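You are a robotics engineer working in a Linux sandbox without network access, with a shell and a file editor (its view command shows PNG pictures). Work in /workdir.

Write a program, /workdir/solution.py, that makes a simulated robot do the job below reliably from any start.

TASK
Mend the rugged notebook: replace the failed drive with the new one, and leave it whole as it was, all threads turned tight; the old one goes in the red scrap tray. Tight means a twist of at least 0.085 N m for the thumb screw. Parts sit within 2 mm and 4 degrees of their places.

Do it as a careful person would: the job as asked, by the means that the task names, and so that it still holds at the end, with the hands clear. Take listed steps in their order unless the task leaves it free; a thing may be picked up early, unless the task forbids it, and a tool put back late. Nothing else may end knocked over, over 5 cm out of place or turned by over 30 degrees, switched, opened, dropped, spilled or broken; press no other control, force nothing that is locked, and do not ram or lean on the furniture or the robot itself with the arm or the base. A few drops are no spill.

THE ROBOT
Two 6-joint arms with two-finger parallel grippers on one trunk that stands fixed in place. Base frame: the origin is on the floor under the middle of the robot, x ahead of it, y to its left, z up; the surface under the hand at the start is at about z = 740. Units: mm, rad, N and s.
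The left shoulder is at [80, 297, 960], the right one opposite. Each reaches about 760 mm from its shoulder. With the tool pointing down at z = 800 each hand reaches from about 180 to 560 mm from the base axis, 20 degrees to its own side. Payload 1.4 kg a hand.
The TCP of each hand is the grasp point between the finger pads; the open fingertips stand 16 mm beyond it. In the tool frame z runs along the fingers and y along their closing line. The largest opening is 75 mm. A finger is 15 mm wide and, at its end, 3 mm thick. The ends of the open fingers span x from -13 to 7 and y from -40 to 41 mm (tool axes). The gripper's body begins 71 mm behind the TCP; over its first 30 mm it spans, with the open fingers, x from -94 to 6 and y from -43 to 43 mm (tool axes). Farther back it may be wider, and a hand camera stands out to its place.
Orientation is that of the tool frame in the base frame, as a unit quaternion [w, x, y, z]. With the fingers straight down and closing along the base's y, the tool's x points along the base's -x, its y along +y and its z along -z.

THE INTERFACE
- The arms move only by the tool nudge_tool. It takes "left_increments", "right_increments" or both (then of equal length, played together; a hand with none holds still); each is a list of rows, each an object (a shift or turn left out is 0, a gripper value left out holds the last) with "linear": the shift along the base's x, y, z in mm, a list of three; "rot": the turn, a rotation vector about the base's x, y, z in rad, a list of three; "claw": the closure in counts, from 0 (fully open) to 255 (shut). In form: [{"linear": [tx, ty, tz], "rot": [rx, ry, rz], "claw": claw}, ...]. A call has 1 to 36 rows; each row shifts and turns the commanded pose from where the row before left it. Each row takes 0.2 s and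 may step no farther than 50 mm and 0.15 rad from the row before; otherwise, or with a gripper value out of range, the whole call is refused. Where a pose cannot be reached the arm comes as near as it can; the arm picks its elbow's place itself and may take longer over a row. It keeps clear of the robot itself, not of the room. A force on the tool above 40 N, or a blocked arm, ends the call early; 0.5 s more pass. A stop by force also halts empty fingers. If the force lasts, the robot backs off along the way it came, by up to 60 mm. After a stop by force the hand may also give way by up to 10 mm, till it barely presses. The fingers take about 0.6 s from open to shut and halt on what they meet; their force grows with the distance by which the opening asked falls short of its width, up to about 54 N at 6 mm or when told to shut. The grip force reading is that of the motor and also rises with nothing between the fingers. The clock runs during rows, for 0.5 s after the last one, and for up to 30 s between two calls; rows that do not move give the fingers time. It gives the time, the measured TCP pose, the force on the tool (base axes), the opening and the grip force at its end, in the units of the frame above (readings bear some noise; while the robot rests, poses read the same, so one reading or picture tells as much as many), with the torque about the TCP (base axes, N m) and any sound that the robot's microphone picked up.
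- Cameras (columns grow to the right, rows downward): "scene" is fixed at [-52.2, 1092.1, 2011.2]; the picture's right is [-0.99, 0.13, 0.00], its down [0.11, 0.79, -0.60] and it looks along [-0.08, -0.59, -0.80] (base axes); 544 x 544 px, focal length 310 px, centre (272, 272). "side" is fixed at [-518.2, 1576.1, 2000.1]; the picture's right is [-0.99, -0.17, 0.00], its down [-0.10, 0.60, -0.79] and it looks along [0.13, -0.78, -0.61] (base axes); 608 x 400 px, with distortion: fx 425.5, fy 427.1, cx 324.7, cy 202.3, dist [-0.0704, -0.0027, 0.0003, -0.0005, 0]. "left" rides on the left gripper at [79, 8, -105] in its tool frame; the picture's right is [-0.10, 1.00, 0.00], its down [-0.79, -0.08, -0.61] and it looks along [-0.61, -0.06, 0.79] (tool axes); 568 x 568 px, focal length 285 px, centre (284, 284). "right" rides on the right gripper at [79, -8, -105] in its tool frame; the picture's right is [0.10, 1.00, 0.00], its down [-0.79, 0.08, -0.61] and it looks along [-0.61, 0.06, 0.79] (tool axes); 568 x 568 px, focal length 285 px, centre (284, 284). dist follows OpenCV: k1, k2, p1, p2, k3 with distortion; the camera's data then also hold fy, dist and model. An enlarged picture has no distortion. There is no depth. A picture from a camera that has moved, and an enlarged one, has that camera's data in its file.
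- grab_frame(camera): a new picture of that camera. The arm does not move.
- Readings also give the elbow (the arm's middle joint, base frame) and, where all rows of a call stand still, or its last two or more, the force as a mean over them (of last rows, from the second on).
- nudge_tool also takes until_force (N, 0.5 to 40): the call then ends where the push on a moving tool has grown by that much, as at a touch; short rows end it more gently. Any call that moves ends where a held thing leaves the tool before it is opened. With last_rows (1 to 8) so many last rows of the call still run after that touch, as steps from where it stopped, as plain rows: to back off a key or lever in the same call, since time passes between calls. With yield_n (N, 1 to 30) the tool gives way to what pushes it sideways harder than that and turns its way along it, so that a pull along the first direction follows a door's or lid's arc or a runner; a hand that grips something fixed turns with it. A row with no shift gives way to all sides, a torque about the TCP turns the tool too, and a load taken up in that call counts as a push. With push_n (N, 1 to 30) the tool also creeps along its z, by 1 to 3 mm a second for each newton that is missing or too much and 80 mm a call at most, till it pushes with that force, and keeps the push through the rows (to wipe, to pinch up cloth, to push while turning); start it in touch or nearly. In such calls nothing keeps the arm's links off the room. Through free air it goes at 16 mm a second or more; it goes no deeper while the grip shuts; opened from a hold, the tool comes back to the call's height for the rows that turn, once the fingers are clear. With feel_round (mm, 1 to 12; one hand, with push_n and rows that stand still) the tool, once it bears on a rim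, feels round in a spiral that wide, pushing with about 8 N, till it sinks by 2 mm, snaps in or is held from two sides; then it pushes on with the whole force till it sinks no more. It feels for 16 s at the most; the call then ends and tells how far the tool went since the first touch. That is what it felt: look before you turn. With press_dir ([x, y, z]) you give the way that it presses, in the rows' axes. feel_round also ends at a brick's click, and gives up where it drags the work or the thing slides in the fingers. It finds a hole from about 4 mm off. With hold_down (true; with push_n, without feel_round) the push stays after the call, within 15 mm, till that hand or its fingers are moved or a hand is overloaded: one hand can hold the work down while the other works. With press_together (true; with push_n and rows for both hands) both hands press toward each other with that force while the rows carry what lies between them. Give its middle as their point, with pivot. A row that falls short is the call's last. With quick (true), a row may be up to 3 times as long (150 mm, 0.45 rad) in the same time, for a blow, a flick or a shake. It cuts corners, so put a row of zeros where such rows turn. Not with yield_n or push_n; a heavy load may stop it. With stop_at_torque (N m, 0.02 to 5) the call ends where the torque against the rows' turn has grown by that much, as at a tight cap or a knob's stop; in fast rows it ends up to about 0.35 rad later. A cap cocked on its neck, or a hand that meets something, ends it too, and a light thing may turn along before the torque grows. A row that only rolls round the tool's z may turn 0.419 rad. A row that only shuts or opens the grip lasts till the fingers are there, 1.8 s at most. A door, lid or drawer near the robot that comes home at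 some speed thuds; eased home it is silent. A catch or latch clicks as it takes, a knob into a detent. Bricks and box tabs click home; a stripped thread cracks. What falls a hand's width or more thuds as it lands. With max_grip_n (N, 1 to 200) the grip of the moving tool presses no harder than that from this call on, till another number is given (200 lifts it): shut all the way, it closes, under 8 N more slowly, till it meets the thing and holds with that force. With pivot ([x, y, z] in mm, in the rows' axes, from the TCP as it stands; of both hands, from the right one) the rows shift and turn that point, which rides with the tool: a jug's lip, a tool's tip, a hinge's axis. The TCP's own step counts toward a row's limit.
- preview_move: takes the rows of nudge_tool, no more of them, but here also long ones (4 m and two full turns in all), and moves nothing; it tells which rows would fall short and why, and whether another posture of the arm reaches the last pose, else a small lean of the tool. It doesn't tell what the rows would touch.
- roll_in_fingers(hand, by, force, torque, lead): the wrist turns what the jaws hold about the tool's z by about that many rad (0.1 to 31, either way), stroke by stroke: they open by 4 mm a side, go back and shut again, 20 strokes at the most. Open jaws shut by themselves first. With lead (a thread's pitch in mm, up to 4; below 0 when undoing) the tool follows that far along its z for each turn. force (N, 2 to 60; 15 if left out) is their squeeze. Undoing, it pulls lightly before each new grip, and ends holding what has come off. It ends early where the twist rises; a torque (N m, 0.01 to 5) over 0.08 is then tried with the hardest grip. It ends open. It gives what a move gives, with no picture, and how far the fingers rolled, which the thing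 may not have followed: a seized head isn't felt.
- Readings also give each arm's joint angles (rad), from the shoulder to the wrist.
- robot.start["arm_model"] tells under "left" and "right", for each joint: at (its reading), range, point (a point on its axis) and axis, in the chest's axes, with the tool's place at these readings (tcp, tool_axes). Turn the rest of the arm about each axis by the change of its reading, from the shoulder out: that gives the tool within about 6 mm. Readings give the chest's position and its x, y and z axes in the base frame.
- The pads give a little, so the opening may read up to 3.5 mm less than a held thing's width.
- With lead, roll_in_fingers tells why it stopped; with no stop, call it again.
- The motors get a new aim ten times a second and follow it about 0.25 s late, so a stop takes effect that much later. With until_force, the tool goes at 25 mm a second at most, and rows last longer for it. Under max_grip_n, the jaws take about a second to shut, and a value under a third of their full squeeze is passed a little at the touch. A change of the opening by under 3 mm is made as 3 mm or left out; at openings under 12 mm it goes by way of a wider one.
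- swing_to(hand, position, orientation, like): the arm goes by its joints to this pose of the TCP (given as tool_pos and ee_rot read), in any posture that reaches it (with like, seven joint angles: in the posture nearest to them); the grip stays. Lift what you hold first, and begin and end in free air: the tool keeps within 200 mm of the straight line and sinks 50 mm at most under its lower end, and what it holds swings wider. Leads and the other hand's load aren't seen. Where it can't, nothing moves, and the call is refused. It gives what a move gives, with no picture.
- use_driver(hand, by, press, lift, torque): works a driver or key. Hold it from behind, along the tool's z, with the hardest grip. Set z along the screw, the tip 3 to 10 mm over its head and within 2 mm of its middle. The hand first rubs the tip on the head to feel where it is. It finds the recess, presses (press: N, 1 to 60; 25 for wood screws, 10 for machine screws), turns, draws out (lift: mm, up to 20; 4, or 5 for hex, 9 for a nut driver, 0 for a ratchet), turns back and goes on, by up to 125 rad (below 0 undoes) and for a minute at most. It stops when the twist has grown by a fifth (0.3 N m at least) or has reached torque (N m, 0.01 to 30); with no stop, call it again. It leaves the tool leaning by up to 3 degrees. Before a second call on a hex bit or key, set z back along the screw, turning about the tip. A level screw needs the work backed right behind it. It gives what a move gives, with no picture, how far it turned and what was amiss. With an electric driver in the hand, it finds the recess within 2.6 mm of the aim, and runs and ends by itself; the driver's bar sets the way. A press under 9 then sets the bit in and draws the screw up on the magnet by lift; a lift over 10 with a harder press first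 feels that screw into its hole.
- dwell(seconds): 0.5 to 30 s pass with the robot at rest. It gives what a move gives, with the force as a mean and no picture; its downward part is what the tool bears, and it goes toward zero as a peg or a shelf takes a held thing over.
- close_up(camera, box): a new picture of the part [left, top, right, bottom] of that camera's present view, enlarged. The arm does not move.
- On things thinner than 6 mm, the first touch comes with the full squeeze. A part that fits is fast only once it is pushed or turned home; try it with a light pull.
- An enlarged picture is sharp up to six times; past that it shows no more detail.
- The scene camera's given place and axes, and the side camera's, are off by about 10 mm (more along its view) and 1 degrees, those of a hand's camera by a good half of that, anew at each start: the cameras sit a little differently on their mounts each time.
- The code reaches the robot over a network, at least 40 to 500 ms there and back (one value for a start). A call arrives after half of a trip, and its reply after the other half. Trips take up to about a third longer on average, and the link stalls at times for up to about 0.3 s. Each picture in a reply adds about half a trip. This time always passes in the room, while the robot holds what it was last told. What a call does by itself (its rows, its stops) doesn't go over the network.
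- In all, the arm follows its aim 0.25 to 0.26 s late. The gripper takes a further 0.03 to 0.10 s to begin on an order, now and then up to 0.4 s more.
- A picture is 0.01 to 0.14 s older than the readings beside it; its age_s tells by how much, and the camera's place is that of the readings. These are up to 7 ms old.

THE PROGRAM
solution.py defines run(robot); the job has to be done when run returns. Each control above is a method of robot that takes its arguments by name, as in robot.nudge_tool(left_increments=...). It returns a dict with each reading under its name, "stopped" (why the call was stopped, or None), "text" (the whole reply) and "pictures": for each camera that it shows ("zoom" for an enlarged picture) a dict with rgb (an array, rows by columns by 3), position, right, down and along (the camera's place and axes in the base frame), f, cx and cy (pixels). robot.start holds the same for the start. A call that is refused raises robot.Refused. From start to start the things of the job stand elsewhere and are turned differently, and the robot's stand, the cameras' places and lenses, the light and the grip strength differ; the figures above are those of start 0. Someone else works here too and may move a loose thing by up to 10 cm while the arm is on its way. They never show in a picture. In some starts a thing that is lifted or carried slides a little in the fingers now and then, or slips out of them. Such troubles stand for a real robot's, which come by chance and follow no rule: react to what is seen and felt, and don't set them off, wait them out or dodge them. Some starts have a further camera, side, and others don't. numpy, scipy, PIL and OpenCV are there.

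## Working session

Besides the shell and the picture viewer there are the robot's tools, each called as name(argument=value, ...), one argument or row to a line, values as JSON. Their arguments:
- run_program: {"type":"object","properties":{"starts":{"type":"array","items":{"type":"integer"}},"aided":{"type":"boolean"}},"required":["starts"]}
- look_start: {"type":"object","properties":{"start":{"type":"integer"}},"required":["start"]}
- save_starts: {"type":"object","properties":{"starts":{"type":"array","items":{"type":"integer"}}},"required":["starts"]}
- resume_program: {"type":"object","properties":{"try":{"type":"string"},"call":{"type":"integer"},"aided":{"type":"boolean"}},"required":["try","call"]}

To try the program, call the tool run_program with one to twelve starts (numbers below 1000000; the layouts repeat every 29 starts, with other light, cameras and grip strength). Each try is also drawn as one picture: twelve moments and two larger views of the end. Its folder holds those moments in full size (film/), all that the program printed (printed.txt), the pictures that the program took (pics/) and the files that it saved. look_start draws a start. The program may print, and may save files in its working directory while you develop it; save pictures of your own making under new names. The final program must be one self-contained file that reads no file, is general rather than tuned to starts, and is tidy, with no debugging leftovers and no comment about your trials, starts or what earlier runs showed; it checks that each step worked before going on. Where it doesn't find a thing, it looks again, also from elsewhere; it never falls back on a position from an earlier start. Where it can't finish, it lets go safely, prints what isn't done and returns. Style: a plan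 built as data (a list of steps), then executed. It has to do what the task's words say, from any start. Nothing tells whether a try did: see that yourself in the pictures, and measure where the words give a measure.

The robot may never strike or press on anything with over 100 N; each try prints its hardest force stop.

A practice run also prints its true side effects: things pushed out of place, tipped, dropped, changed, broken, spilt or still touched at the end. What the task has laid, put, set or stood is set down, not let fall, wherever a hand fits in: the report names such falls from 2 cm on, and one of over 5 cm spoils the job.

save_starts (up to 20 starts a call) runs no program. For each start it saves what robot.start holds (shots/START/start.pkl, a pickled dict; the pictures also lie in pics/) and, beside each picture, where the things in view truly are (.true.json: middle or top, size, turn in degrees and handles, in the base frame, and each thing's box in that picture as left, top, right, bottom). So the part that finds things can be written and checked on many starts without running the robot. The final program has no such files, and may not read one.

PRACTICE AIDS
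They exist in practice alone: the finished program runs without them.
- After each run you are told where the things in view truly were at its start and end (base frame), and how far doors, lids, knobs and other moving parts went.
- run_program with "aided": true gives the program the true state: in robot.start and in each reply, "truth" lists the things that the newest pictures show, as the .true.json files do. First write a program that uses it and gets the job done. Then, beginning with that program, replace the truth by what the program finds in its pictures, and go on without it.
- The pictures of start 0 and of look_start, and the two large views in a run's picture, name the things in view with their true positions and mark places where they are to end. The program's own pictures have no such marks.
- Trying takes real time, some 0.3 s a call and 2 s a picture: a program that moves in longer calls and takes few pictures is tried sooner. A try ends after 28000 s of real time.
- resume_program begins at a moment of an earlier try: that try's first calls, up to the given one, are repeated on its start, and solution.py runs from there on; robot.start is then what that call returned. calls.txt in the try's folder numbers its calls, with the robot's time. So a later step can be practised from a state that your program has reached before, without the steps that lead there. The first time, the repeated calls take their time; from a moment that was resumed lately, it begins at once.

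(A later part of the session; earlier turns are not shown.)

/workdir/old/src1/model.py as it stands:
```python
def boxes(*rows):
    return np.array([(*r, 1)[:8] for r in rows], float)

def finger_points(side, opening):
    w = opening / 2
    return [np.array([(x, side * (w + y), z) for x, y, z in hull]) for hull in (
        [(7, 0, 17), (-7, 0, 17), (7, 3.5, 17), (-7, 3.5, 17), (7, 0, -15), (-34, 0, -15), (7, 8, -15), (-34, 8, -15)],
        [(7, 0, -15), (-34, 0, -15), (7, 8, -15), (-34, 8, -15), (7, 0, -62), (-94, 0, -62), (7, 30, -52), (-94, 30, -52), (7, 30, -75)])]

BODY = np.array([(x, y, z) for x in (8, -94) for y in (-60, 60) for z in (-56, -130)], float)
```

```bash
cd /workdir && sed -n 1,260p src/job.py
```

```text
# ---------------------------------------------------------------- the skills

QUARTER = np.pi / 2
PITCH, THREAD = 0.7, 5.0        # of a thumb screw: mm a turn, and how far it runs in at most
LOOSE, HEAD = 4.2, 12.8         # how high it stands when it is free, and its width in the jaws
LIGHT, FIRM = 22, 200           # squeezes, N
DRIVE_GRIPS = (0, 0, 10.8), [(-QUARTER, 5.2), (QUARTER, 5.2), (0, 22), (np.pi, 22)]
GRIPS = {   # the spot that the fingertips reach down to; for each way of taking the thing, the hand's yaw and the width
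    "battery": ((0, 0, 19.8), [(-QUARTER, 51.6), (QUARTER, 51.6)]),
    "cover": ((0, 0, 4.8), [(-QUARTER, 11.6), (QUARTER, 11.6)]),
    "caddy": ((0, -39.4, 13.2), [(0, 5), (np.pi, 5)]),
    "old drive": DRIVE_GRIPS, "new drive": DRIVE_GRIPS,
    **dict.fromkeys(HOLES, ((0, 0, 1), [(0, HEAD)]))}
TILTS = (0.25, 0.35, 0.45, 0.0, 0.55, 0.65, 0.72, 0.8, 0.87)
ENTRY = {   # how far over its seat a part first meets it, and how far over it the part may rest till it is pressed home
    "battery": (18.5, 8), "cover": (5.5, 2.5), "caddy": (10, 2.5), "new drive": (6.5, 3), **dict.fromkeys(HOLES, (8, 2))}
CLIPPED = ("battery", "old drive", "new drive")
RIM = (-52, -131, 46)       # where the other hand holds the notebook down
LEFT_AREA, RIGHT_AREA = (-60, 200), (-140, -220)    # beside the notebook: where parts wait, where they change hands
SAFE = BENCH + 75
ATTEMPTS = 5


class Unseen(Trouble):
    """A picture doesn't show a thing where it should be."""

    def __init__(self, part, hand):
        super().__init__(f"I don't see the {part.name} where it should be")
        self.part, self.hand = part, hand


def pinching(spot, yaw, tilt):
    """The tool pose whose fingertips reach down to a spot and close on what stands on it."""
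    T = pointing((0, 0, 0), yaw, tilt)
    T[:3, 3] = np.array(spot) - [*apply(T, (0.5, 0, 12.5))[:2], apply(T, [(6, 0, 16), (-6, 0, 16)])[:, 2].min()]
    return T


class Job(World):

    # -- getting about

    def held(self, hand):
        return next((part for part in self.parts.values() if part.hand is hand), None)

    def fly(self, hand, T):
        """Goes to pose T over everything that stands on the bench."""
        part = self.held(hand)
        low = apply(part.at, part.corners) if part else np.array([(0, 0, 20)])
        ends = [raised(end, max(SAFE - apply(end, low)[:, 2].min(), 0)) for end in (hand.pose, T)]
        stops = [stop for stop, before in zip([*ends, T], [hand.pose, *ends]) if norm(gap(stop, before) * [1, 1, 1, 99, 99, 99]) > 2]
        hand.travel(*stops, speed=110 if part else 170)

    def retire(self, hand):
        """Takes a hand out of the other's way."""
        T = pointing((310, 420 * hand.side, 980), 0, 0.2)
        if norm(gap(T, hand.pose)[:3]) > 30:
            self.fly(hand, T)

    def hover(self, hand, place, height=240, yaw=0.0, tilt=0.05):
        """Brings a hand high over a place on the bench, or as near to that as it can, leaning toward the place."""
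        T = pointing((max(place[0] - 30, 260), place[1], BENCH + height), yaw, tilt)
        bearing = hand.bearing(T)
        nearer = [placed(*place[:2], BENCH, bearing) @ pointing((-30 - 300 * lean, 0, height), 0, lean) for lean in (0.2, 0.35, 0.5, 0.7)]
        self.retire(hand.other)
        self.fly(hand, next(filter(hand.reaches, [T, *nearer]), nearer[-1]))

    def see(self, hand, *needed):
        for part in self.look(hand, *needed):
            raise Unseen(part, hand)

    def align(self, hand, part, aim, within, **where):
        """Looks and corrects in turn till the tool is at the pose that aim() gives."""
        for _ in range(4):
            before = aim()
            self.see(hand, part)
            was = hand.links
            miss = hand.settle(aim(), within, **where)
            note("  align", miss, gap(aim(), hand.pose) * DEG)
            if np.abs(hand.links - was).max() < 0.01 and norm(gap(aim(), before)[:3]) < 1:
                return

    # -- finding

    def calibrate(self, hand):
        """Finds how the camera truly sits on the gripper, from the fingertips before the wall."""
        for height, tilt in ((1080, 1.15), (1120, 1.25), (1150, 1.05)):
            hand.travel(pointing((380, 300 * hand.side, height), 0, tilt), speed=200)
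            rays, tips = [], []
            for opening in (25, OPEN):
                hand.drive([], opening=opening, still=3)
                view = View(self.robot.close_up(camera=hand.name, box=[150, 130, 430, 410])["pictures"]["zoom"])
                rays += [view.rays(pixel)[:2] for pixel in fingertips(view)]
                tips += [(6, side * (hand.opening / 2 + 1.57), 15.5) for side in (-1, 1)]

            def misses(step):
                at = apply(inv(moved(hand.mount, step)), tips)
                return np.r_[1400 * (at[:, :2] / at[:, 2:] - rays).ravel(), step[:3] / 6, step[3:] / 0.01]

            fit = least_squares(misses, np.zeros(6)) if len(rays) == len(tips) else None
            note("calibrate", fit and fit.cost, fit and fit.x * DEG)
            if fit and fit.cost < 20:
                hand.mount = moved(hand.mount, fit.x)
                return
        raise Trouble(f"I don't see the {hand.name} fingertips")

    def find(self, part, hand, place, within=300, levels=(BENCH,), poses=()):
        """Looks for a thing round a place, from one side after the other."""
        for offset in ((0, 0), (70, 0), (0, 110), (0, -110), (-70, 0), (120, 100), (120, -100)):
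            self.hover(hand, np.add(place[:2], offset))
            if self.spot(part, hand, place, within, levels, poses):
                return
        raise Trouble(f"I don't find the {part.name}")

    def survey(self):
        for hand in self.hands:
            self.calibrate(hand)
        self.notebook.at = pose()
        for name in SEATS.keys() - {"new drive"}:
            self.seat(self.parts[name], Site(self.notebook, SEATS[name]))
        self.find(self.notebook, self.left, (410, 190))
        for hand, place, *how in ((self.left, (20, 0, 0), 160, 0, 0.2), (self.left, (30, 20, 0), 120, -QUARTER, 0.25),
                                  (self.right, (-70, -130, 0), 190, 0.7, 0.3), (self.right, (-10, -120, 0), 110, 0.7, 0.7)):
            self.hover(hand, apply(self.notebook.at, place), *how)
            self.see(hand, self.notebook)

    def sites(self, hand, area, part, yaws):
        """Yields free places on the bench for a thing, the nearest to an area first; looks farther if need be."""
        middle, bare = apply(self.notebook.at, (*area, 0)), 0
        for ahead, aside in ((0, 50), (110, 110), (0, 160)):
            self.hover(hand, middle + (ahead, aside * hand.side, 0))
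            points, seen = self.bare(hand, self.view(hand))
            bare, found = bare | seen, []
            if part.base is self.bench:
                bare[part.covers(points, 10)] = 1
            for yaw in yaws:
                outline = apply(placed(0, 0, 0, yaw), part.corners + 12 * np.sign(part.corners))[:, :2] / CELL + 40
                kernel = cv2.fillConvexPoly(np.zeros((81, 81), np.uint8), cv2.convexHull(np.int32(outline.round())), 1)
                free = points[::3, ::3][cv2.erode(bare, kernel)[::3, ::3] > 0]
                found += [(norm(at - middle), placed(*at[:2], 0, yaw + yaw_of(self.notebook.at))) for at in free]
            note("sites", len(found))
            yield from (Site(self.bench, T) for _, T in sorted(found, key=lambda pair: pair[0])[:200])

    # -- taking

    def grips(self, part, hand, T):
        """The ways (the tool's pose on the thing, the width) in which a hand can hold a thing that is at pose T."""
        spot, ways = GRIPS[part.name]
        for tilts in (TILTS[:4], TILTS[4:]):
            for (yaw, width), tilt in product(ways, tilts):
                if self.reaches(hand, T @ pinching(spot, yaw, tilt)):
                    yield pinching(spot, yaw, tilt), width

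    def reaches(self, hand, T):
        """Whether a hand can come down to pose T, clear of the things round it."""
        clear = not any(part.nears(apply(T, HULL)) for part in self.parts.values() if part.base or part is self.bench)
        return clear and hand.reaches(T) and hand.reaches(raised(T, 70))

    def route(self, part, hands, sites, start=None):
        """The hand, the grip, its width and the first of these sites to which it can take a thing; None if there is none."""
        for hand in hands:
            grips = list(self.grips(part, hand, part.at if start is None else start))
            for site in sites if grips else ():
                for grip, width in grips:
                    if self.reaches(hand, site.base.at @ site.at @ grip):
                        return hand, grip, width, site
        return None

    def socket(self, base, T):
        """The site for a screw at pose T on a thing, turned so that it faces the left arm."""
        return Site(base, T @ placed(0, 0, 0, self.left.bearing(base.at @ T) - yaw_of(base.at @ T)))

    def grasp(self, part, hand, grip, width):
        self.retire(hand.other)
        self.fly(hand, raised(part.at @ grip, 60))
        hand.jaws(OPEN)
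        self.see(hand, part)
        hand.travel(raised(part.at @ grip, 20), speed=70)
        self.align(hand, part, lambda: raised(part.at @ grip, 18), 1.0)
        hand.press(part.at @ grip, 0 if part.name in HOLES else 1, 25, width + 12)
        note("  at grip", gap(hand.pose, part.at @ grip) * DEG, hand.force)
        hand.jaws(0, LIGHT if part.name in HOLES else FIRM)
        note("  shut", hand.opening, gap(hand.pose, part.at @ grip) * DEG)
        require(-3.5 < hand.opening - width < 1.5, f"the fingers have missed the {part.name}")
        self.attach(part, hand)
        hand.heard = ""
        self.look(hand)

    def lift(self, part):
        """Lifts a thing that should be free; one that is still held isn't forced."""
        hand, start = part.hand, part.hand.pose
        if part.origin.base is self.notebook:
            hand.drive(hand.line(raised(start, 16), 20), 0, still=2)
            note("  lifted", gap(hand.pose, start) * DEG, hand.force)
            if hand.pose[2, 3] < start[2, 3] + 4:
                hand.press(start, 0)
                self.release(part, part.origin)
                if part.name in HOLES:
                    self.undo(part.name)
                raise Trouble(f"the {part.name} doesn't come up")
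        hand.drive(hand.line(raised(start, 35), 30), 0, still=1)
        hand.expect_load(2)

    def pull(self, part):
        """Pulls a clipped part straight up, while the other hand holds the notebook down."""
        hand, other = part.hand, part.hand.other
        hold = pinching(RIM, other.bearing(self.notebook.at @ pose(RIM)) - yaw_of(self.notebook.at) - 0.1, 0.85)
        other.jaws(0)
        self.fly(other, self.notebook.at @ moved(hold, (-30, -35, 40)))
        self.look(other)
        other.travel(raised(self.notebook.at @ hold, 12), raised(self.notebook.at @ hold, 7), speed=60)
        other.settle(raised(self.notebook.at @ hold, 5), 2.5)
        other.press(self.notebook.at @ hold, 20)
        note("  holding", gap(other.pose, self.notebook.at @ hold) * DEG, other.force)
        start = hand.pose
        try:
            hand.drive(hand.line(raised(start, 65), 25), 0, still=2)
            note("  pulled", gap(hand.pose, start) * DEG, hand.force)
            if hand.pose[2, 3] < start[2, 3] + 40:
                hand.press(start, 0)
                raise Trouble(f"the {part.name} doesn't come out")
        finally:
            other.press(self.notebook.at @ hold, 0, start=20)
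            other.travel(raised(self.notebook.at @ hold, 12), self.notebook.at @ moved(hold, (-30, -35, 40)), speed=80)
            self.retire(other)
            self.loosen(self.notebook, 1)
        hand.expect_load(2)

    # -- putting

    def holding(self, part, site, height=0):
        """The tool's pose with a held thing so high over a site."""
        return raised(site.base.at @ site.at, height) @ inv(part.at)

    def release(self, part, site):
        hand = part.hand
        self.rest(part, site.base, site.at[2, 3])
        self.withdraw(hand)

    def withdraw(self, hand):
        hand.jaws(hand.opening + 13)
        hand.expect_load(0)
        hand.drive(hand.line(raised(hand.pose, 25), 50), still=1)
        hand.travel(raised(hand.pose, 25), opening=OPEN)

    def put(self, part, site):
        """Sets a held thing down."""
        hand = part.hand
        self.fly(hand, self.holding(part, site, 45))
        self.see(hand, part, *({site.base} & {self.parts["tray"]}))
        hand.travel(self.holding(part, site, 25), speed=50)
        self.look(hand)
        hand.settle(self.holding(part, site, 22), 2, point=part.at[:3, 3])
        hand.press(self.holding(part, site), 2, 25)
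        note("  put", gap(hand.pose, self.holding(part, site)) * DEG, hand.force)
        require(gap(hand.pose, self.holding(part, site))[2] < 6, f"the {part.name} doesn't come down to its place")
        self.release(part, site)
        self.see(hand, part)

    def offset(self, part, seat):
```

```bash
cd /workdir && sed -n 260,505p src/job.py
```

```text
    def offset(self, part, seat):
        """How far a part lies beside a seat, and how high over it its highest corner is."""
        T = inv(seat.base.at @ seat.at) @ part.pose
        note("  offset", gap(T, pose()) * DEG, apply(T, part.corners)[:, 2].max())
        return norm(T[:2, 3]), apply(T, part.corners)[:, 2].max()

    def depth(self, part, seat):
        """How far a held part, which may have nudged what it goes into, has still to go down."""
        self.loosen(seat.base, 1 if part.name in HOLES else 0.2)
        self.look(part.hand)
        return self.offset(part, seat)[1]

    def lower(self, part, seat):
        """Lowers a held part into its seat."""
        hand, (entry, proud) = part.hand, ENTRY[part.name]
        self.fly(hand, self.holding(part, seat, entry + 25))
        self.see(hand, seat.base, part)
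        mark(self, "over " + part.name + seat.base.name)
        for attempt in range(6):
            hand.travel(self.holding(part, seat, entry + 4), speed=40)
            self.align(hand, part, lambda: self.holding(part, seat, entry + 3), 0.7,
                       span=np.abs(part.corners).max(), point=part.at[:3, 3])
            hand.press(self.holding(part, seat, max(entry - 4, 0)), 1, 15)
            if self.depth(part, seat) > entry - 1.5:
                continue
            hand.press(self.holding(part, seat), 3, 15)
            if attempt and part.name in HOLES:
                hand.wiggle(self.holding(part, seat), 3, 2)
            if self.depth(part, seat) < proud:
                return
        raise Trouble(f"the {part.name} doesn't go into its seat")

    def click(self, part, seat):
        """Presses a clip-in part till it is heard to snap home, or else withstands a light pull."""
        hand = part.hand
        for force in (16, 24, 31):
            hand.press(self.holding(part, seat), force)
            note("  pressed", force, gap(hand.pose, self.holding(part, seat)) * DEG, hand.force, hand.heard)
            hand.press(self.holding(part, seat), 0, start=force)
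            if "snap" in hand.heard:
                return
        start = hand.pose
        hand.drive(hand.line(raised(start, 8), 20), 0, still=2)
        note("  tried", gap(hand.pose, start) * DEG, hand.force)
        require(hand.pose[2, 3] < start[2, 3] + 3, f"the {part.name} doesn't snap home")
        hand.press(start, 0)

    def insert(self, part, seat):
        hand = part.hand
        if "snap" not in hand.heard:
            self.lower(part, seat)
            if part.name in CLIPPED:
                self.click(part, seat)
        self.release(part, seat)
        self.loosen(seat.base, 0.5)
        self.see(hand, part)
        beside, over = self.offset(part, seat)
        require(beside < 2 and over < 2, f"the {part.name} doesn't sit in its place")

    def carry(self, part, hands, sites):
        """Takes a thing to the first of these sites that suits; goes on with one that is on its way already."""
        if part.hand is None:
            route = self.route(part, hands, sites)
            require(route, f"I find no way for the {part.name}")
            hand, grip, width, part.goal = route
            note("route", part.name, hand.name, width, np.arccos(-grip[2, 2]), part.goal.base.name, part.goal.at[:3, 3], yaw_of(part.goal.at))
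            clipped = part.name in CLIPPED and self.seated(part, 10)
            self.grasp(part, hand, grip, width)
            (self.pull if clipped else self.lift)(part)
        (self.insert if part.goal.base.name in ("notebook", "block") else self.put)(part, part.goal)

    def seated(self, part, within):
        """Whether a part lies this near to its seat in the notebook."""
        return part.base is self.notebook and norm(gap(part.at, self.notebook.at @ SEATS[part.name])[:3]) < within

    def deliver(self, part, sites, last):
        """Takes a thing to one of these sites; where no hand can do that alone, the last hand takes over on the bench."""
        hands = [self.left] if part.base is self.notebook or last is self.left else self.hands
        if part.goal.base is self.bench if part.hand else not self.route(part, hands, sites):
            stops = self.sites(self.right, RIGHT_AREA, part, np.arange(-1.5, 1.6, 0.5))
            self.carry(part, [last.other], (stop for stop in stops if self.route(part, [last], sites, stop.base.at @ stop.at)))
            hands = [last]
        self.carry(part, hands, sites)

    # -- screws

    def stroke(self, hand, seat):
        """The tilt, and the yaws from and to, with which the hand turns a screw farthest in one stroke."""
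        bearing, best = hand.bearing(seat) - yaw_of(seat), (0,)
        for tilt in (0.25, 0.35, 0.45, 0.55, 0.65, 0.72):
            ends = []
            for way in SIDES:
                yaws = bearing + way * np.arange(0, 1.55, 0.1)
                ends += list(takewhile(lambda yaw: hand.reaches(seat @ pinching((0, 0, 20), yaw, tilt)), yaws))[-1:]
            if ends:
                best = max(best, (ends[0] - ends[1] - 1.5 * tilt, tilt, ends[1], ends[0]))
        require(best[0] > 0, "a screw is out of reach")
        return best[1:]

    def work(self, screw, way):
        """Turns a thumb screw, stroke by stroke: out till it is free (way 1), or in till it is tight (way -1)."""
        hand = self.left
        self.retire(self.right)
        tilt, *ends = self.stroke(hand, self.notebook.at @ SEATS[screw.name])
        begin, end = ends[::way]
        note("stroke", tilt, begin, end)

        def grip(yaw, height):
            return self.notebook.at @ SEATS[screw.name] @ pinching((0, 0, 1 + height), yaw, tilt)

        def arc(first, last, height, pace, hop=0):
            shares = np.linspace(0, 1, int(abs(last - first) / pace) + 2)[1:]
            return hand.track(grip(first + (last - first) * s, height + hop * abs(np.sin(np.pi * s)) ** 0.5) for s in shares)

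        def inspect(first, last):
            self.seat(screw, self.socket(self.notebook, raised(SEATS[screw.name], THREAD / 2)), (0.7, 0.7, 3, 0.05, 0.05, 0.01))
            hand.travel(grip(first, 24), opening=50)
            self.see(hand, self.notebook)
            hand.drive(arc(first, last, 24, 0.28), still=3, quick=True)
            self.see(hand, screw)
            note("  screw", gap(screw.at, self.notebook.at @ SEATS[screw.name]) * DEG, truths())
            return (inv(self.notebook.at @ SEATS[screw.name]) @ screw.at)[2, 3]

        def turn(height, squeeze):
            quick = bool(0.3 < height < THREAD - 1.2)
            hand.drive(arc(begin, end, height, 0.28 if quick else 0.14), 2.5, 0, still=1, max_grip_n=squeeze, quick=quick)
            width, twist = hand.opening, hand.torque[2]
            note("  turn" if way > 0 else "  screwed", height, squeeze, width, twist, gap(hand.pose, grip(end, height))[:3])
            require(abs(width - HEAD) < 2, f"the fingers have missed the {screw.name}")
            hand.drive(arc(end, begin, height, 0.28, 3), opening=26, still=1, quick=True)
            note("     back", gap(hand.pose, grip(begin, height))[:3])
            return twist

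        self.fly(hand, grip(end, 24))
        height = np.clip(inspect(end, begin) * (1 if way > 0 else 1.4), 0, THREAD)
        strokes = int(((THREAD - height if way > 0 else height) / PITCH + 0.3) * 2 * np.pi / abs(end - begin)) + 1
        hand.settle(grip(begin, 20), 1.2)
        hand.drive(hand.line(grip(begin, height), 30), opening=26, still=1)
        twists = []
        for count in range(strokes):
            height = np.clip(height + (end - begin) / 2 / np.pi * PITCH, 0, THREAD)
            twists.append(turn(height, FIRM if way > 0 and count == 0 else LIGHT))
        if way < 0:
            free, tight = np.median(twists[:5]), 0
            for _ in range(10):
                tight = tight + 1 if turn(0, FIRM) > free + 0.1 else 0
                if tight == 2:
                    break
            require(tight == 2, f"the {screw.name} doesn't get tight")
        hand.drive(hand.line(grip(begin, 24), 50), still=1)
        height = inspect(begin, end)
        require(height > THREAD / 2 if way > 0 else height < 1.5, f"the {screw.name} hasn't run its whole way")

    # -- the steps of the plan

    def undo(self, name):
        self.work(self.parts[name], 1)

    def tighten(self, name):
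        screw = self.parts[name]
        if not self.seated(screw, THREAD + 3):
            self.deliver(screw, [self.socket(self.notebook, raised(SEATS[name], LOOSE))], self.left)
        self.work(screw, -1)

    def stow(self, name):
        self.carry(self.parts[name], [self.left], [self.socket(self.parts["block"], placed(0, HOLES[name], 16))])

    def remove(self, name):
        self.carry(self.parts[name], [self.left], self.sites(self.left, LEFT_AREA, self.parts[name], (QUARTER, 0)))

    def seek(self, name, place):
        self.find(self.parts[name], self.right, apply(self.notebook.at, (*place, 0)))

    def install(self, name):
        self.deliver(self.parts[name], [Site(self.notebook, SEATS[name])], self.left)

    def scrap(self, name):
        spots = [Site(self.parts["tray"], placed(x, y, 4, yaw)) for x, y in ((0, 0), (-11, -14), (11, 14)) for yaw in (0, np.pi)]
        self.deliver(self.parts[name], spots, self.right)

    # -- mishaps

    def recover(self, trouble):
        """Frees the hands, and looks for what has slipped out of them or isn't where it was."""
        for hand in self.hands:
            part = self.held(hand)
            if part and hand.opening < 2:
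                self.drop(part)
            elif part and norm(gap(hand.pose, self.holding(part, part.origin))[:3]) < 6:
                self.release(part, part.origin)
            elif not part and hand.pose[2, 3] < SAFE:
                self.withdraw(hand)
        if isinstance(trouble, Unseen) and not trouble.part.hand:
            part, hand = trouble.part, trouble.hand
            if part.base is self.notebook:
                self.find(self.notebook, hand, self.notebook.at[:3, 3], 150)
            if part.base is not self.notebook or part.name in GRIPS and self.look(hand, part):
                self.find(part, hand, part.at[:3, 3], 150, {BENCH, round(part.at[2, 3] / 3 - BENCH / 3) * 3 + BENCH})

    def drop(self, part):
        """Looks for a thing that has slipped out of the fingers, below where that happened."""
        hand, fell, origin = part.hand, part.pose, part.origin.base.at @ part.origin.at
        self.suppose(part, placed(*fell[:2, 3], BENCH, yaw_of(fell)), hand, True)
        self.withdraw(hand)
        middle = (fell[:3, 3] + origin[:3, 3]) / 2
        self.find(part, hand, middle, norm(fell[:3, 3] - middle) + 80, (BENCH + 10, BENCH + 38), [raised(origin, 3)])

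    def attempt(self, action, *arguments):
        """Does a step of the plan, anew after each mishap; tells whether it is done."""
        trouble = None
        for _ in range(ATTEMPTS):
            try:
                if trouble:
                    self.recover(trouble)
                action(self, *arguments)
                return True
            except Trouble as mishap:
                print(mishap)
                mark(self, f"trouble{Spy.n}")
                trouble = mishap
        return False


PLAN = [
    ("find the notebook", Job.survey),
    ("find the screw block", Job.seek, "block", (-25, -265)),
    ("take out the battery", Job.remove, "battery"),
    ("undo the cover's left screw", Job.undo, "left screw"),
    ("put it in the block", Job.stow, "left screw"),
    ("undo the cover's right screw", Job.undo, "right screw"),
    ("put it in the block", Job.stow, "right screw"),
    ("take off the cover", Job.remove, "cover"),
    ("undo the caddy's screw", Job.undo, "inner screw"),
    ("put it in the block", Job.stow, "inner screw"),
    ("take off the caddy", Job.remove, "caddy"),
    ("find the new drive", Job.seek, "new drive", (-140, -280)),
    ("find the scrap tray", Job.seek, "tray", (60, -300)),
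    ("put the failed drive in the tray", Job.scrap, "old drive"),
    ("fit the new drive", Job.install, "new drive"),
    ("fit the caddy", Job.install, "caddy"),
    ("fit the caddy's screw and tighten it", Job.tighten, "inner screw"),
    ("fit the cover", Job.install, "cover"),
    ("fit the cover's left screw and tighten it", Job.tighten, "left screw"),
    ("fit the cover's right screw and tighten it", Job.tighten, "right screw"),
    ("fit the battery", Job.install, "battery"),
]
```

```bash
cd /workdir && cat build.py devhead.py ehead.py e.py rep.sh ev.sh scr.py show.py; ls runs | tail -20
```

```text
# build.py [try mark] : src + devhead + e.py -> solution.py (dev); e.py defines main(job)
import sys,pickle,base64,zlib,os
SRC=['head','model0','geom','model','hand','vision','world','job']
def source(): return '\n\n'.join(open(f'/workdir/src/{f}.py').read() for f in SRC if os.path.exists(f'/workdir/src/{f}.py'))
if __name__=='__main__':
    s=source()+'\n\n'+open('/workdir/devhead.py').read()+open('/workdir/ehead.py').read()+open('/workdir/e.py').read(); state='None'
    if len(sys.argv)>2:
        d=pickle.load(open(f'/workdir/runs/{sys.argv[1]}/log.pkl','rb'))['marks'][sys.argv[2]]; print('resume at call',d['n'])
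        state=repr(base64.b64encode(zlib.compress(pickle.dumps(d))))
    s+=f'''
STATE={state}
def run(robot):
    robot=Spy(robot)
    job=load(robot,pickle.loads(zlib.decompress(base64.b64decode(STATE)))) if STATE else Job(robot)
    try: main(job)
    except Exception:
        import traceback; print(traceback.format_exc())
    mark(job,'end'); flush()
'''
    compile(s,'solution.py','exec'); open('/workdir/solution.py','w').write(s)
import pickle, base64, zlib, time
np.set_printoptions(precision=2, suppress=True, linewidth=220)
def _f(a):
    if isinstance(a, dict): return ' '.join(f'{getattr(k,"name",k)}:{_f(v)}' for k, v in a.items())
    if isinstance(a, (float, np.floating)): return f'{a:.2f}'
    return str(a)
class Spy:
    n = 0
    log = []
    def __init__(s, robot): s._r = robot; s.start = robot.start; s.Refused = robot.Refused
    def __getattr__(s, k):
        def call(**kw):
            r = getattr(s._r, k)(**kw); Spy.n += 1
            Spy.log.append((Spy.n, k, kw, {a: b for a, b in r.items() if a != 'pictures'}))
            if r.get('stopped'): note('STOP', r['stopped'][:150])
            extra = [a for a in r if 'sound' in a or 'out of reach' in a or 'heard' in a]
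            if extra: note('EXTRA', {a: r[a] for a in extra})
            return r
        return call
import builtins
NOTES = []
def note(*a): NOTES.append(' '.join([f'[{Spy.n}]', *map(_f, a)]))
def print(*a, **k): NOTES.append(' '.join(map(str, a))); builtins.print(*[str(x)[-120:] for x in a], **k)
def dump(job):
    hs = [{k: v for k, v in h.__dict__.items() if k not in ('robot', 'other')} for h in job.hands]
    ps = {n: {**{k: v for k, v in p.__dict__.items() if k not in ('boxes', 'rows', 'hand', 'slot', 'base', 'body', 'corners', 'origin', 'goal')}, 'sites': [x and (x.base.name, x.at) for x in (p.origin, p.goal)], 'base': p.base and p.base.name, 'hand': p.hand and p.hand.name, 'slot': p.slot} for n, p in job.parts.items()}
    return pickle.loads(pickle.dumps(dict(n=Spy.n, hands=hs, parts=ps, doubt=job.doubt, memo=getattr(job, 'memo', None))))
def load(robot, d, cls=None):
    job = object.__new__(cls or Job); job.robot = robot; job.hands = []
    for h in d['hands']:
        H = object.__new__(Hand); H.__dict__.update(pickle.loads(pickle.dumps(h))); H.robot = robot; job.hands.append(H)
    job.slots = {hand: slice(15 * k, 15 * k + 15) for k, hand in enumerate(job.hands)}
    job.parts = {name: Part(name, boxes, slice(30 + 6 * k, 36 + 6 * k)) for k, (name, boxes) in enumerate(SHAPES.items())}
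    job.size = 30 + 6 * len(SHAPES); M = np.zeros((job.size, len(d['doubt']))); M[:30, :30] = np.eye(30)
    for n, p in d['parts'].items():
        if n in job.parts:
            P = job.parts[n]; M[P.slot, p['slot']] = np.eye(6)
            P.__dict__.update({k: v for k, v in p.items() if k not in ('hand', 'slot', 'base', 'sites')}); P.origin, P.goal = [x and Site(job.parts[x[0]], x[1]) for x in p.get('sites', [None, None])]; P.base = job.parts.get(p.get('base')); P.hand = {None: None, 'left': job.hands[0], 'right': job.hands[1]}[p['hand']]
    job.left, job.right = job.hands; job.left.other, job.right.other = job.right, job.left; job.bench, job.notebook = job.parts['bench'], job.parts['notebook']
    job.doubt = M @ d['doubt'] @ M.T; job.memo = d.get('memo'); Spy.n = d['n']
    return job
MARKS = {}
SHORT = []
VIEWS = {}
def mark(job, name): MARKS[name] = dump(job); note('== mark', name)
_view = World.view
def _spied_view(self, hand):
    v = _view(self, hand); VIEWS[Spy.n] = (hand.name, dump(self)); return v
World.view = _spied_view
def flush(): open('notes.txt','w').write('\n'.join(NOTES)+'\n'); pickle.dump(dict(log=Spy.log, marks=MARKS, views=VIEWS, short=SHORT), open('log.pkl', 'wb'))
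DEG=np.array([1,1,1,57.3,57.3,57.3])
def last(): return Spy.log[-1][3]
def truths(*names):
    for l in Spy.log[::-1]:
        if l[1]=='grab_frame':
            return [(t['name'],t['centre'],t['yaw'],t['tilt']) for t in l[3].get('truth',[]) if 'centre' in t and any(n in t['name'] for n in names or ('screw',)) and 'block' not in t['name'] and 'driver' not in t['name']]
def step(job,k,text,action,*args):
    t=time.process_time(); ok=job.attempt(action,*args); note('#### done' if ok else '#### FAILED',k,text,'cpu',time.process_time()-t,'time',[l[3]['time_s'] for l in Spy.log if 'time_s' in l[3]][-1],truths('drive','caddy','cover','battery','thumb screw')); mark(job,str(k))
    assert ok
def steps(job,first,stop=99):
    for k,(text,action,*args) in list(enumerate(PLAN))[first:stop]: step(job,k,text,action,*args)
def main(job):
    steps(job,0,2); steps(job,3,4)
    S=job.parts['left screw']; H=job.left
    for k in range(5):
        step(job,f's{k}','stow',Job.stow,'left screw')
        step(job,f'b{k}','back',lambda job: job.deliver(S,[job.socket(job.notebook, raised(SEATS[S.name], LOOSE))], H))
#!/bin/bash
# rep.sh run [from-call] : compact log
awk -v n="${2:-0}" '{ if (match($0,/^\[[0-9]+\]/)) c=substr($0,2,RLENGTH-2)+0; if (c>=n) print }' /workdir/runs/$1/notes.txt | grep -v "^\[[0-9]*\]  *\(turn\|back\) \|== mark\|^ *[~^]*$\|t=time.process\|def main\|try: main" | sed "s/thumb screw/S/g; s/service cover/cover/; s/clip-in //; s/rugged //; s/\.0\b//g; s/'//g; s/notebook:/nb:/" | cut -c1-${3:-230}
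#!/bin/bash
# ev.sh NNN : events of a batch
for d in /workdir/runs/$1_*; do echo "=== $(basename $d)"; grep -v "^\[" $d/notes.txt | grep -v "^ \|^$\|^Traceback" | cut -c1-150 | uniq -c | head -12; grep "STOP\|FAILED\|blocked\|out of reach\|thud" $d/notes.txt | cut -c1-150 | head -12; grep "#### done" $d/notes.txt | tail -1 | cut -c1-90; done
import pickle,sys
L=pickle.load(open(f'/workdir/runs/{sys.argv[1]}/log.pkl','rb')); a,b=int(sys.argv[2]),int(sys.argv[3]); names=sys.argv[4:] or ['thumb screw','cover','caddy']
for n,k,kw,r in L['log']:
    if a<=n<=b and k=='grab_frame':
        print(n,kw['camera'][0],[(t['name'][-5:],*map(int,t['centre']),int(t['yaw']),t['tilt']) for t in r.get('truth',[]) if 'centre' in t and any(x in t['name'] for x in names)])
# show.py run n1 n2 ... : overlays after fitting
exec(open("/workdir/dev.py").read())
run=sys.argv[1]; L=runlog(run); ims=[]
for n in map(int,sys.argv[2:]):
    job,hand,v=getview(run,abs(n),L)
    if n>0: print(n,_f(job.fit(hand,v)))
    im=overlay(job,hand,v,2,None if n>0 else [])[200:]; k=min(1,1700/1136/min(len(sys.argv)-2,3)); ims.append(cv2.resize(im,None,fx=k,fy=k,interpolation=cv2.INTER_AREA))
while len(ims)>3 and len(ims)%3: ims.append(ims[0]*0)
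save(np.vstack([np.hstack(ims[i:i+3]) for i in range(0,len(ims),3)]))
033_start13
033_start17
033_start2
033_start20
033_start3
033_start4
033_start5
033_start6
033_start7
033_start8
033_start9
034_start0
034_start13
034_start5
034_start9
035_start0
035_start9
036_start0
036_start13
036_start9
```

```bash
cd /workdir && cat dev.py; ./rep.sh 036_start9 60 200 | head -90
```

```text
import glob,json,os,sys
from PIL import Image
import build
exec(build.source()); exec(open('/workdir/devhead.py').read()); print=builtins.print
def loadpic(fn):
    c=json.load(open(fn[:-4]+'.json')); c['rgb']=np.array(Image.open(fn).convert('RGB')); return c
def runlog(run): return pickle.load(open(f'/workdir/runs/{run}/log.pkl','rb'))
def save(im,fn='/tmp/a.png'): Image.fromarray(np.ascontiguousarray(im)).save(fn)
def picfile(run,n,log):
    ns=[l[0] for l in log['log'] if l[1] in('grab_frame','close_up')]
    fs=[f for f in sorted(glob.glob(f'/workdir/runs/{run}/pics/*.png'),key=lambda f:int(os.path.basename(f).split('_')[0])) if not os.path.basename(f).startswith('000')]
    return fs[len(fs)-len(ns)+ns.index(n)]
def getview(run,n,log=None):
    log=log or runlog(run); h,d=log['views'][n]; job=load(None,d); hand=job.hands[h=='right']
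    v=View(loadpic(picfile(run,n,log)))
    for piece in gripper(hand.opening): v.hide(apply(inv(hand.mount),piece),int(5*v.f/285))
    return job,hand,v
def bright(rgb): return np.clip(255*(np.clip(rgb,0,255)/255)**0.7,0,255).astype(np.uint8)
def overlay(job,hand,view,k=2,sets=None):
    im=cv2.resize(bright(view.rgb),None,fx=k,fy=k,interpolation=cv2.INTER_CUBIC)
    im[cv2.resize(view.hidden,None,fx=k,fy=k)>0,2]//=2
    sets=sets if sets is not None else [(e,inv(hand.mount)@job.relative(p,hand)[0]) for p,e in job.outline(hand,view).items()]
    for e,T in sets:
        for p,m in zip(e.project(T)[1],e.misses(T,2)[0]):
            col=(255,0,0) if not np.isfinite(m) else (0,255,0) if abs(m)<.6 else (255,200,0)
            cv2.circle(im,tuple(np.round(((p+.5)*k-.5)*16).astype(int)),16,col,-1,cv2.LINE_AA,4)
    return im[::-1,::-1]
def ortho(view,T,z,x0,x1,y0,y1,k=4):
    X,Y=np.meshgrid(np.arange(x1,x0,-1/k),np.arange(y1,y0,-1/k),indexing='ij')
    P=apply(T,np.dstack([X,Y,np.full_like(X,z)])); px=view.pixels(P).astype(np.float32)
    return cv2.remap(bright(view.rgb),px[...,0],px[...,1],cv2.INTER_CUBIC)
def gridded(im,x0,x1,y0,y1,k,grid=10):
    im=im.copy()
    for x in range(int(np.ceil(x0/grid))*grid,x1,grid):
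        r=int(round((x1-x)*k)); cv2.putText(im,str(x),(0,r+4),0,.35,(255,0,255))
        for y in range(int(np.ceil(y0/grid))*grid,y1,grid):
            c=int(round((y1-y)*k)); cv2.drawMarker(im,(c,r),(255,0,255),cv2.MARKER_CROSS,4,1)
    for y in range(int(np.ceil(y0/grid))*grid,y1,grid):
        if k*grid>=35 or y%(2*grid)==0: cv2.putText(im,str(y),(int((y1-y)*k)-10,10),0,.35,(255,0,255))
    return im
[71] look nb:0.84 cover:0.88 battery:0.81 block:1.00 left screw:0.91 right screw:1.00
[73] look nb:0.64 cover:0.84 battery:0.95 left screw:0.96
[73]   screw [  0.24  -0.37   3.84   0.18   0.09 -10.57] [(S, [561, 203, 791], -153, 0), (S, [561, 27, 786], -90, 0)]
[73] #### done 3 undo the covers left screw cpu 3.01 time 240.60 [(cover, [511, 115, 789], -90, 0), (drive, [347, -133, 750], -144, 0), (battery, [423, 115, 782], -90, 0), (S, [561, 203, 791], -153, 0
[73] route left screw left 12.80 0.45 block [ 0. 40. 16.] -0.79
[76] look nb:0.55 cover:0.96 left screw:1.00 right screw:0.85
[78] look nb:0.70 cover:0.96 left screw:0.81 right screw:0.79
[79]   align 0.93 [ 0.67 -0.58  0.68 -0.11 -0.73 -0.25]
[80]   at grip [ 0.94  0.47  0.29  0.09  0.05 -0.01] [ 0.13 -0.05  1.2 ]
[81]   shut 12.70 [ 0.62  0.72 -1.78  0.17 -0.07 -0.21]
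[82] look nb:0.82 cover:0.96 left screw:0.54 right screw:0.84
[83]   lifted [-1.3   0.5  15.57  0.14  0.3   0.03] [-0.63 -0.13 -1.5 ]
[86] look nb:0.86 block:0.79 left screw:0.57
[88] look nb:1.00 block:0.75 left screw:0.60
[93]   align 0.39 [-0.09  0.39 -0.84 -0.72  0.4  -0.48]
[94] look nb:0.95 block:0.95 left screw:0.71
[100]   align 0.99 [ 0.74 -0.29  0.29 -1.38  0.25 -0.57]
[102] look nb:0.99 block:0.94 left screw:0.73
[102]   offset [-0.36 -0.49  2.22  0.34  0.59 -0.31] 2.34
[104] look nb:0.99 block:0.97 left screw:0.71
[104]   offset [ 0.   -0.57  2.06  0.04  0.21 -0.18] 2.09
[106] look nb:0.99 block:0.95 left screw:0.69
[112]   align 0.16 [ 0.07 -0.08 -0.11  0.45  0.    0.38]
[113] look nb:0.99 block:0.95 left screw:0.75
[113]   align 0.24 [ 0.12 -0.14  0.11  0.88  0.26  0.45]
[115] look nb:0.96 block:0.97 left screw:0.71
[115]   offset [-0.66 -0.53  2.55  0.13  0.56 -0.36] 2.63
[118] look nb:0.99 block:0.97 left screw:0.62
[118]   offset [ 0.39 -0.19  1.91  0.13  0.11 -0.37] 1.94
[122] look nb:0.99 cover:1.00 block:0.99 left screw:0.73
[122]   offset [-0.41  0.2  -0.01 -0.   -0.   -0.39] -0.01
[122] #### done s0 stow cpu 2.94 time 332.10 [(cover, [511, 115, 789], -90, 0), (drive, [347, -133, 750], -144, 0), (battery, [423, 115, 782], -90, 0), (S, [458, -108, 756], 175, 0), (S, [561, 27, 786
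[122] route left screw left 12.80 0.45 notebook [76.  88.  50.8] -0.19
[125] look nb:0.96 cover:1.00 block:0.97 left screw:0.82
[127] look nb:1.00 block:0.98 left screw:0.63
[128]   align 0.52 [ 0.51 -0.02 -0.09 -0.28 -0.26  0.08]
[129]   at grip [-0.69 -0.08  1.63  0.29  0.15 -0.08] [ 1.15 -0.88  1.25]
[130]   shut 12.60 [-0.15 -1.03 -0.25 -0.1  -0.09 -0.  ]
[131] look nb:0.99 block:0.98 left screw:0.42
[134] look nb:0.42 cover:0.97 right screw:0.79
I dont see the left screw where it should be
[136] look nb:0.49 cover:0.97 right screw:0.79
I dont see the left screw where it should be
[138] look nb:0.54 cover:0.97 right screw:0.79
I dont see the left screw where it should be
[140] look nb:0.55 cover:0.97 right screw:0.79
I dont see the left screw where it should be
[142] look nb:0.57 cover:0.97 right screw:0.79
I dont see the left screw where it should be
[142] #### FAILED b0 back cpu 1.71 time 363.40 [(cover, [511, 115, 789], -90, 0), (drive, [347, -133, 750], -144, 0), (battery, [423, 115, 782], -90, 0), (S, [561, 201, 825], -145, 0), (S, [561, 27, 7
Traceback (most recent call last):
  File "solution.py", line 1474, in run
  File "solution.py", line 1468, in main
    step(job,fb{k},back,lambda job: job.deliver(S,[job.socket(job.notebook, raised(SEATS[S.name], LOOSE))], H))
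  File "solution.py", line 1460, in step
    assert ok
AssertionError
```

```bash
cd /workdir && cat src/model.py | sed -n 36,97p; cat runs/036_start9/printed.txt | tail -30
```

```text
def shifted(boxes, offset):
    return np.array(boxes, float) + np.r_[np.repeat(offset, 2), np.zeros(4)]


def drive(body, label):
    return [box(34.1, (-48.6, 46), (0, 9.6), body), box(34.1, (46, 50), (0, 9.6), YELLOW),
            box(2.6, 11, (9.6, 20.4), BLUE), box((8, 26.2), (-37, 33.1), 9.6, label),
            box((-28.5, -5.3), (-37, 33.1), 9.6, WHITE)]


SHAPES = {name: np.array(boxes, float) for name, boxes in {
    "bench": [box(2000, 2000, (-20, 0), MAT, SOFT)],
    "notebook": [
        *shifted(frame((62.5, 119.5), (66, 130), (6, 46), ALLOY), (26, 0, 0)),
        *(box(107, (s * 130, s * 145), (6, 46), ALLOY) for s in SIDES),
        *(box(x, 130, (6, 46), ALLOY) for x in ((92, 107), (-45.1, -39.7), (-107, -100))),
        *(box((-100, -45.1), (s * 107.1, s * 130), (6, 46), ALLOY) for s in SIDES),
        box((-100, -45.1), 107.1, (6, 27.3), DARK), box((90.7, 104.4), (37, 83.5), 46, CREAM),
        *(box((a * 90.5, a * 109.5), (b * 128.5, b * 147.5), (6, 56), BLACK, SOFT) for a, b in product(SIDES, SIDES)),
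        *(box((x - 8, x + 8), (s * 145, s * 145.01), (26, 34), BLACK) for x in (-40, -10, 25, 55) for s in SIDES),
        box((107, 330), (-170, 250), (0, 7), ALLOY, SOFT), box(121, 159, (0, 6), BLACK, SOFT),
        *(box((a * 80, a * 121), (b * 118, b * 160), (6, 14), WOOD, SOFT) for a, b in product(SIDES, SIDES)),
        *shifted(frame((57.5, 114.1), (62.5, 119.5), (6, 43.1), BLACK), (26, 0, 0)),
        box((-32, 84), (-4.5, 115), (6, 21.6), BOARD), box((-32, 84), (-115, -4.5), (6, 21.6), ALLOY),
        box((47.3, 79.6), (7.2, 76), (25.6 - 1, 25.6), GREEN), box((57.7, 68.8), (16.3, 69.9), 25.6, WHITE),
        box((14.3, 36.1), (35.9, 62), (21.6, 16), COPPER), box((23, 31), (38, 110), (24, 28), COPPER, SOFT),
        box((-28.1, 18.2), (64.8, 111), (21.6, 31.6), ALLOY), disc(-5, 87.9, 20.8, 31.6, DARK),
        *(disc(76, s * 88, 5.9, (21.6, 43.1), BRASS) for s in SIDES), disc(26, 8, 5.9, (21.6, 30.7), BRASS),
        *shifted([*corners((36.6, 50.9), (38.4, 53.6), (21, 37.5), (21.6, 27.3), BLACK),
                  box(21, (50.9, 53.6), (21.6, 26.1), YELLOW)], (26, -60, 0))],
    "cover": [
        box(61.2, 118, (0, 3.6), DARK), box((-37.4, -15.1), (-99.8, -43.8), 3.6, WHITE),
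        box(5.8, 31.6, (3.6, 12.1), BLACK),
        *(box((-49.5, -13.5), (y, y + 2), 3.6, (32, 33, 34)) for y in np.arange(62, 94, 4.5)),
        *(disc(50, s * 88, 9, 3.6, BEIGE) for s in SIDES)],
    "battery": [
        box(26, 104.8, (0, 26.2), DARK), box(23.2, 102.2, (26.2, 28.4), DARK),
        box(7.1, 60, 28.4, YELLOW),
        *(box((26, 46), (s * 36.1, s * 53.9), (18.3, 22), DARK) for s in SIDES)],
    "caddy": [
        *(box((s * 26.8, s * 38.5), (-49.1, 49.1), (11, 12.2), ALLOY) for s in SIDES),
        *(box(26.8, y, (11, 12.2), ALLOY) for y in ((-49.1, -29.8), (37.9, 49.1))),
        *(box((s * 36.5, s * 38.5), 37.5, (0, 11), ALLOY) for s in SIDES),
        *(box((s * 29, s * 36.9), 45.9, 12.2, DARK) for s in SIDES),
        box(8.1, (49.1, 77), (11, 12.2), ALLOY), box(10.9, (-41.9, -36.9), (12.2, 21), BLUE)],
    "old drive": drive(DARK, RED),
    "new drive": drive((160, 165, 172), GREEN),
    "tray": [*frame((52.7, 72.2), (55.3, 74.4), (0, 20.4), RED), box(52, 72, (0, 4), RED, SOFT)],
    "block": [box(20, 60, (0, 16), WOOD)],
    **{name: [disc(0, 0, 6.9, (0, 8.1), STEEL), disc(0, 0, 2, (-8, 0), STEEL)] for name in HOLES},
}.items()}
SEATS = {"cover": placed(26, 0, 43), "battery": placed(-72.1, 0, 28), "caddy": placed(26, -60, 21),
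         "old drive": placed(26, -60, 21), "new drive": placed(26, -60, 21), "inner screw": placed(26, 8, 21 + 12.2),
         "left screw": placed(76, 88, 43 + 3.6), "right screw": placed(76, -88, 43 + 3.6)}


def gripper(opening):
    """The corners of the convex pieces of the gripper, in the tool's frame."""
    tip = [(x, y, z) for x, wide, z in ((7, 3.5, 17), (-7, 3.5, 17), (7, 8, -15), (-34, 8, -15)) for y in (0, wide)]
    root = tip[4:] + [(7, 0, -70), (-80, 0, -70), (7, 38, -66), (7, 38, -72)]
    fingers = [(np.array(piece) + [0, opening / 2, 0]) * [1, side, 1] for piece in (tip, root) for side in SIDES]
    return fingers + [np.array(list(product((7, -94), (55, -55), (-65, -130))), float)]
I don't see the left screw where it should be
I don't see the left screw where it should be
I don't see the left screw where it should be
I don't see the left screw where it should be
I don't see the left screw where it should be
{k}','back',lambda job: job.deliver(S,[job.socket(job.notebook, raised(SEATS[S.name], LOOSE))], H))
    ~~~~^^^^^^^^^^^^^^^^^^^^^^^^^^^^^^^^^^^^^^^^^^^^^^^^^^^^^^^^^^^^^^^^^^^^^^^^^^^^^^^^^^^^^^^^^^^^^^^^^^^^^^^^^^^
  File "solution.py", line 1460, in step
    assert ok
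           ^^
AssertionError
```

```bash
cd /workdir && python show.py 036_start9 78 82 86 102 134 136
```

```text
78 notebook:0.70 cover:0.96 left screw:0.81 right screw:0.79
82 notebook:0.82 cover:0.96 right screw:0.84
86 notebook:0.86 block:0.79 left screw:0.52
102 notebook:0.99 block:0.95 left screw:0.77
134 notebook:0.42 cover:0.97 right screw:0.79
136 notebook:0.49 cover:0.97 right screw:0.79
```

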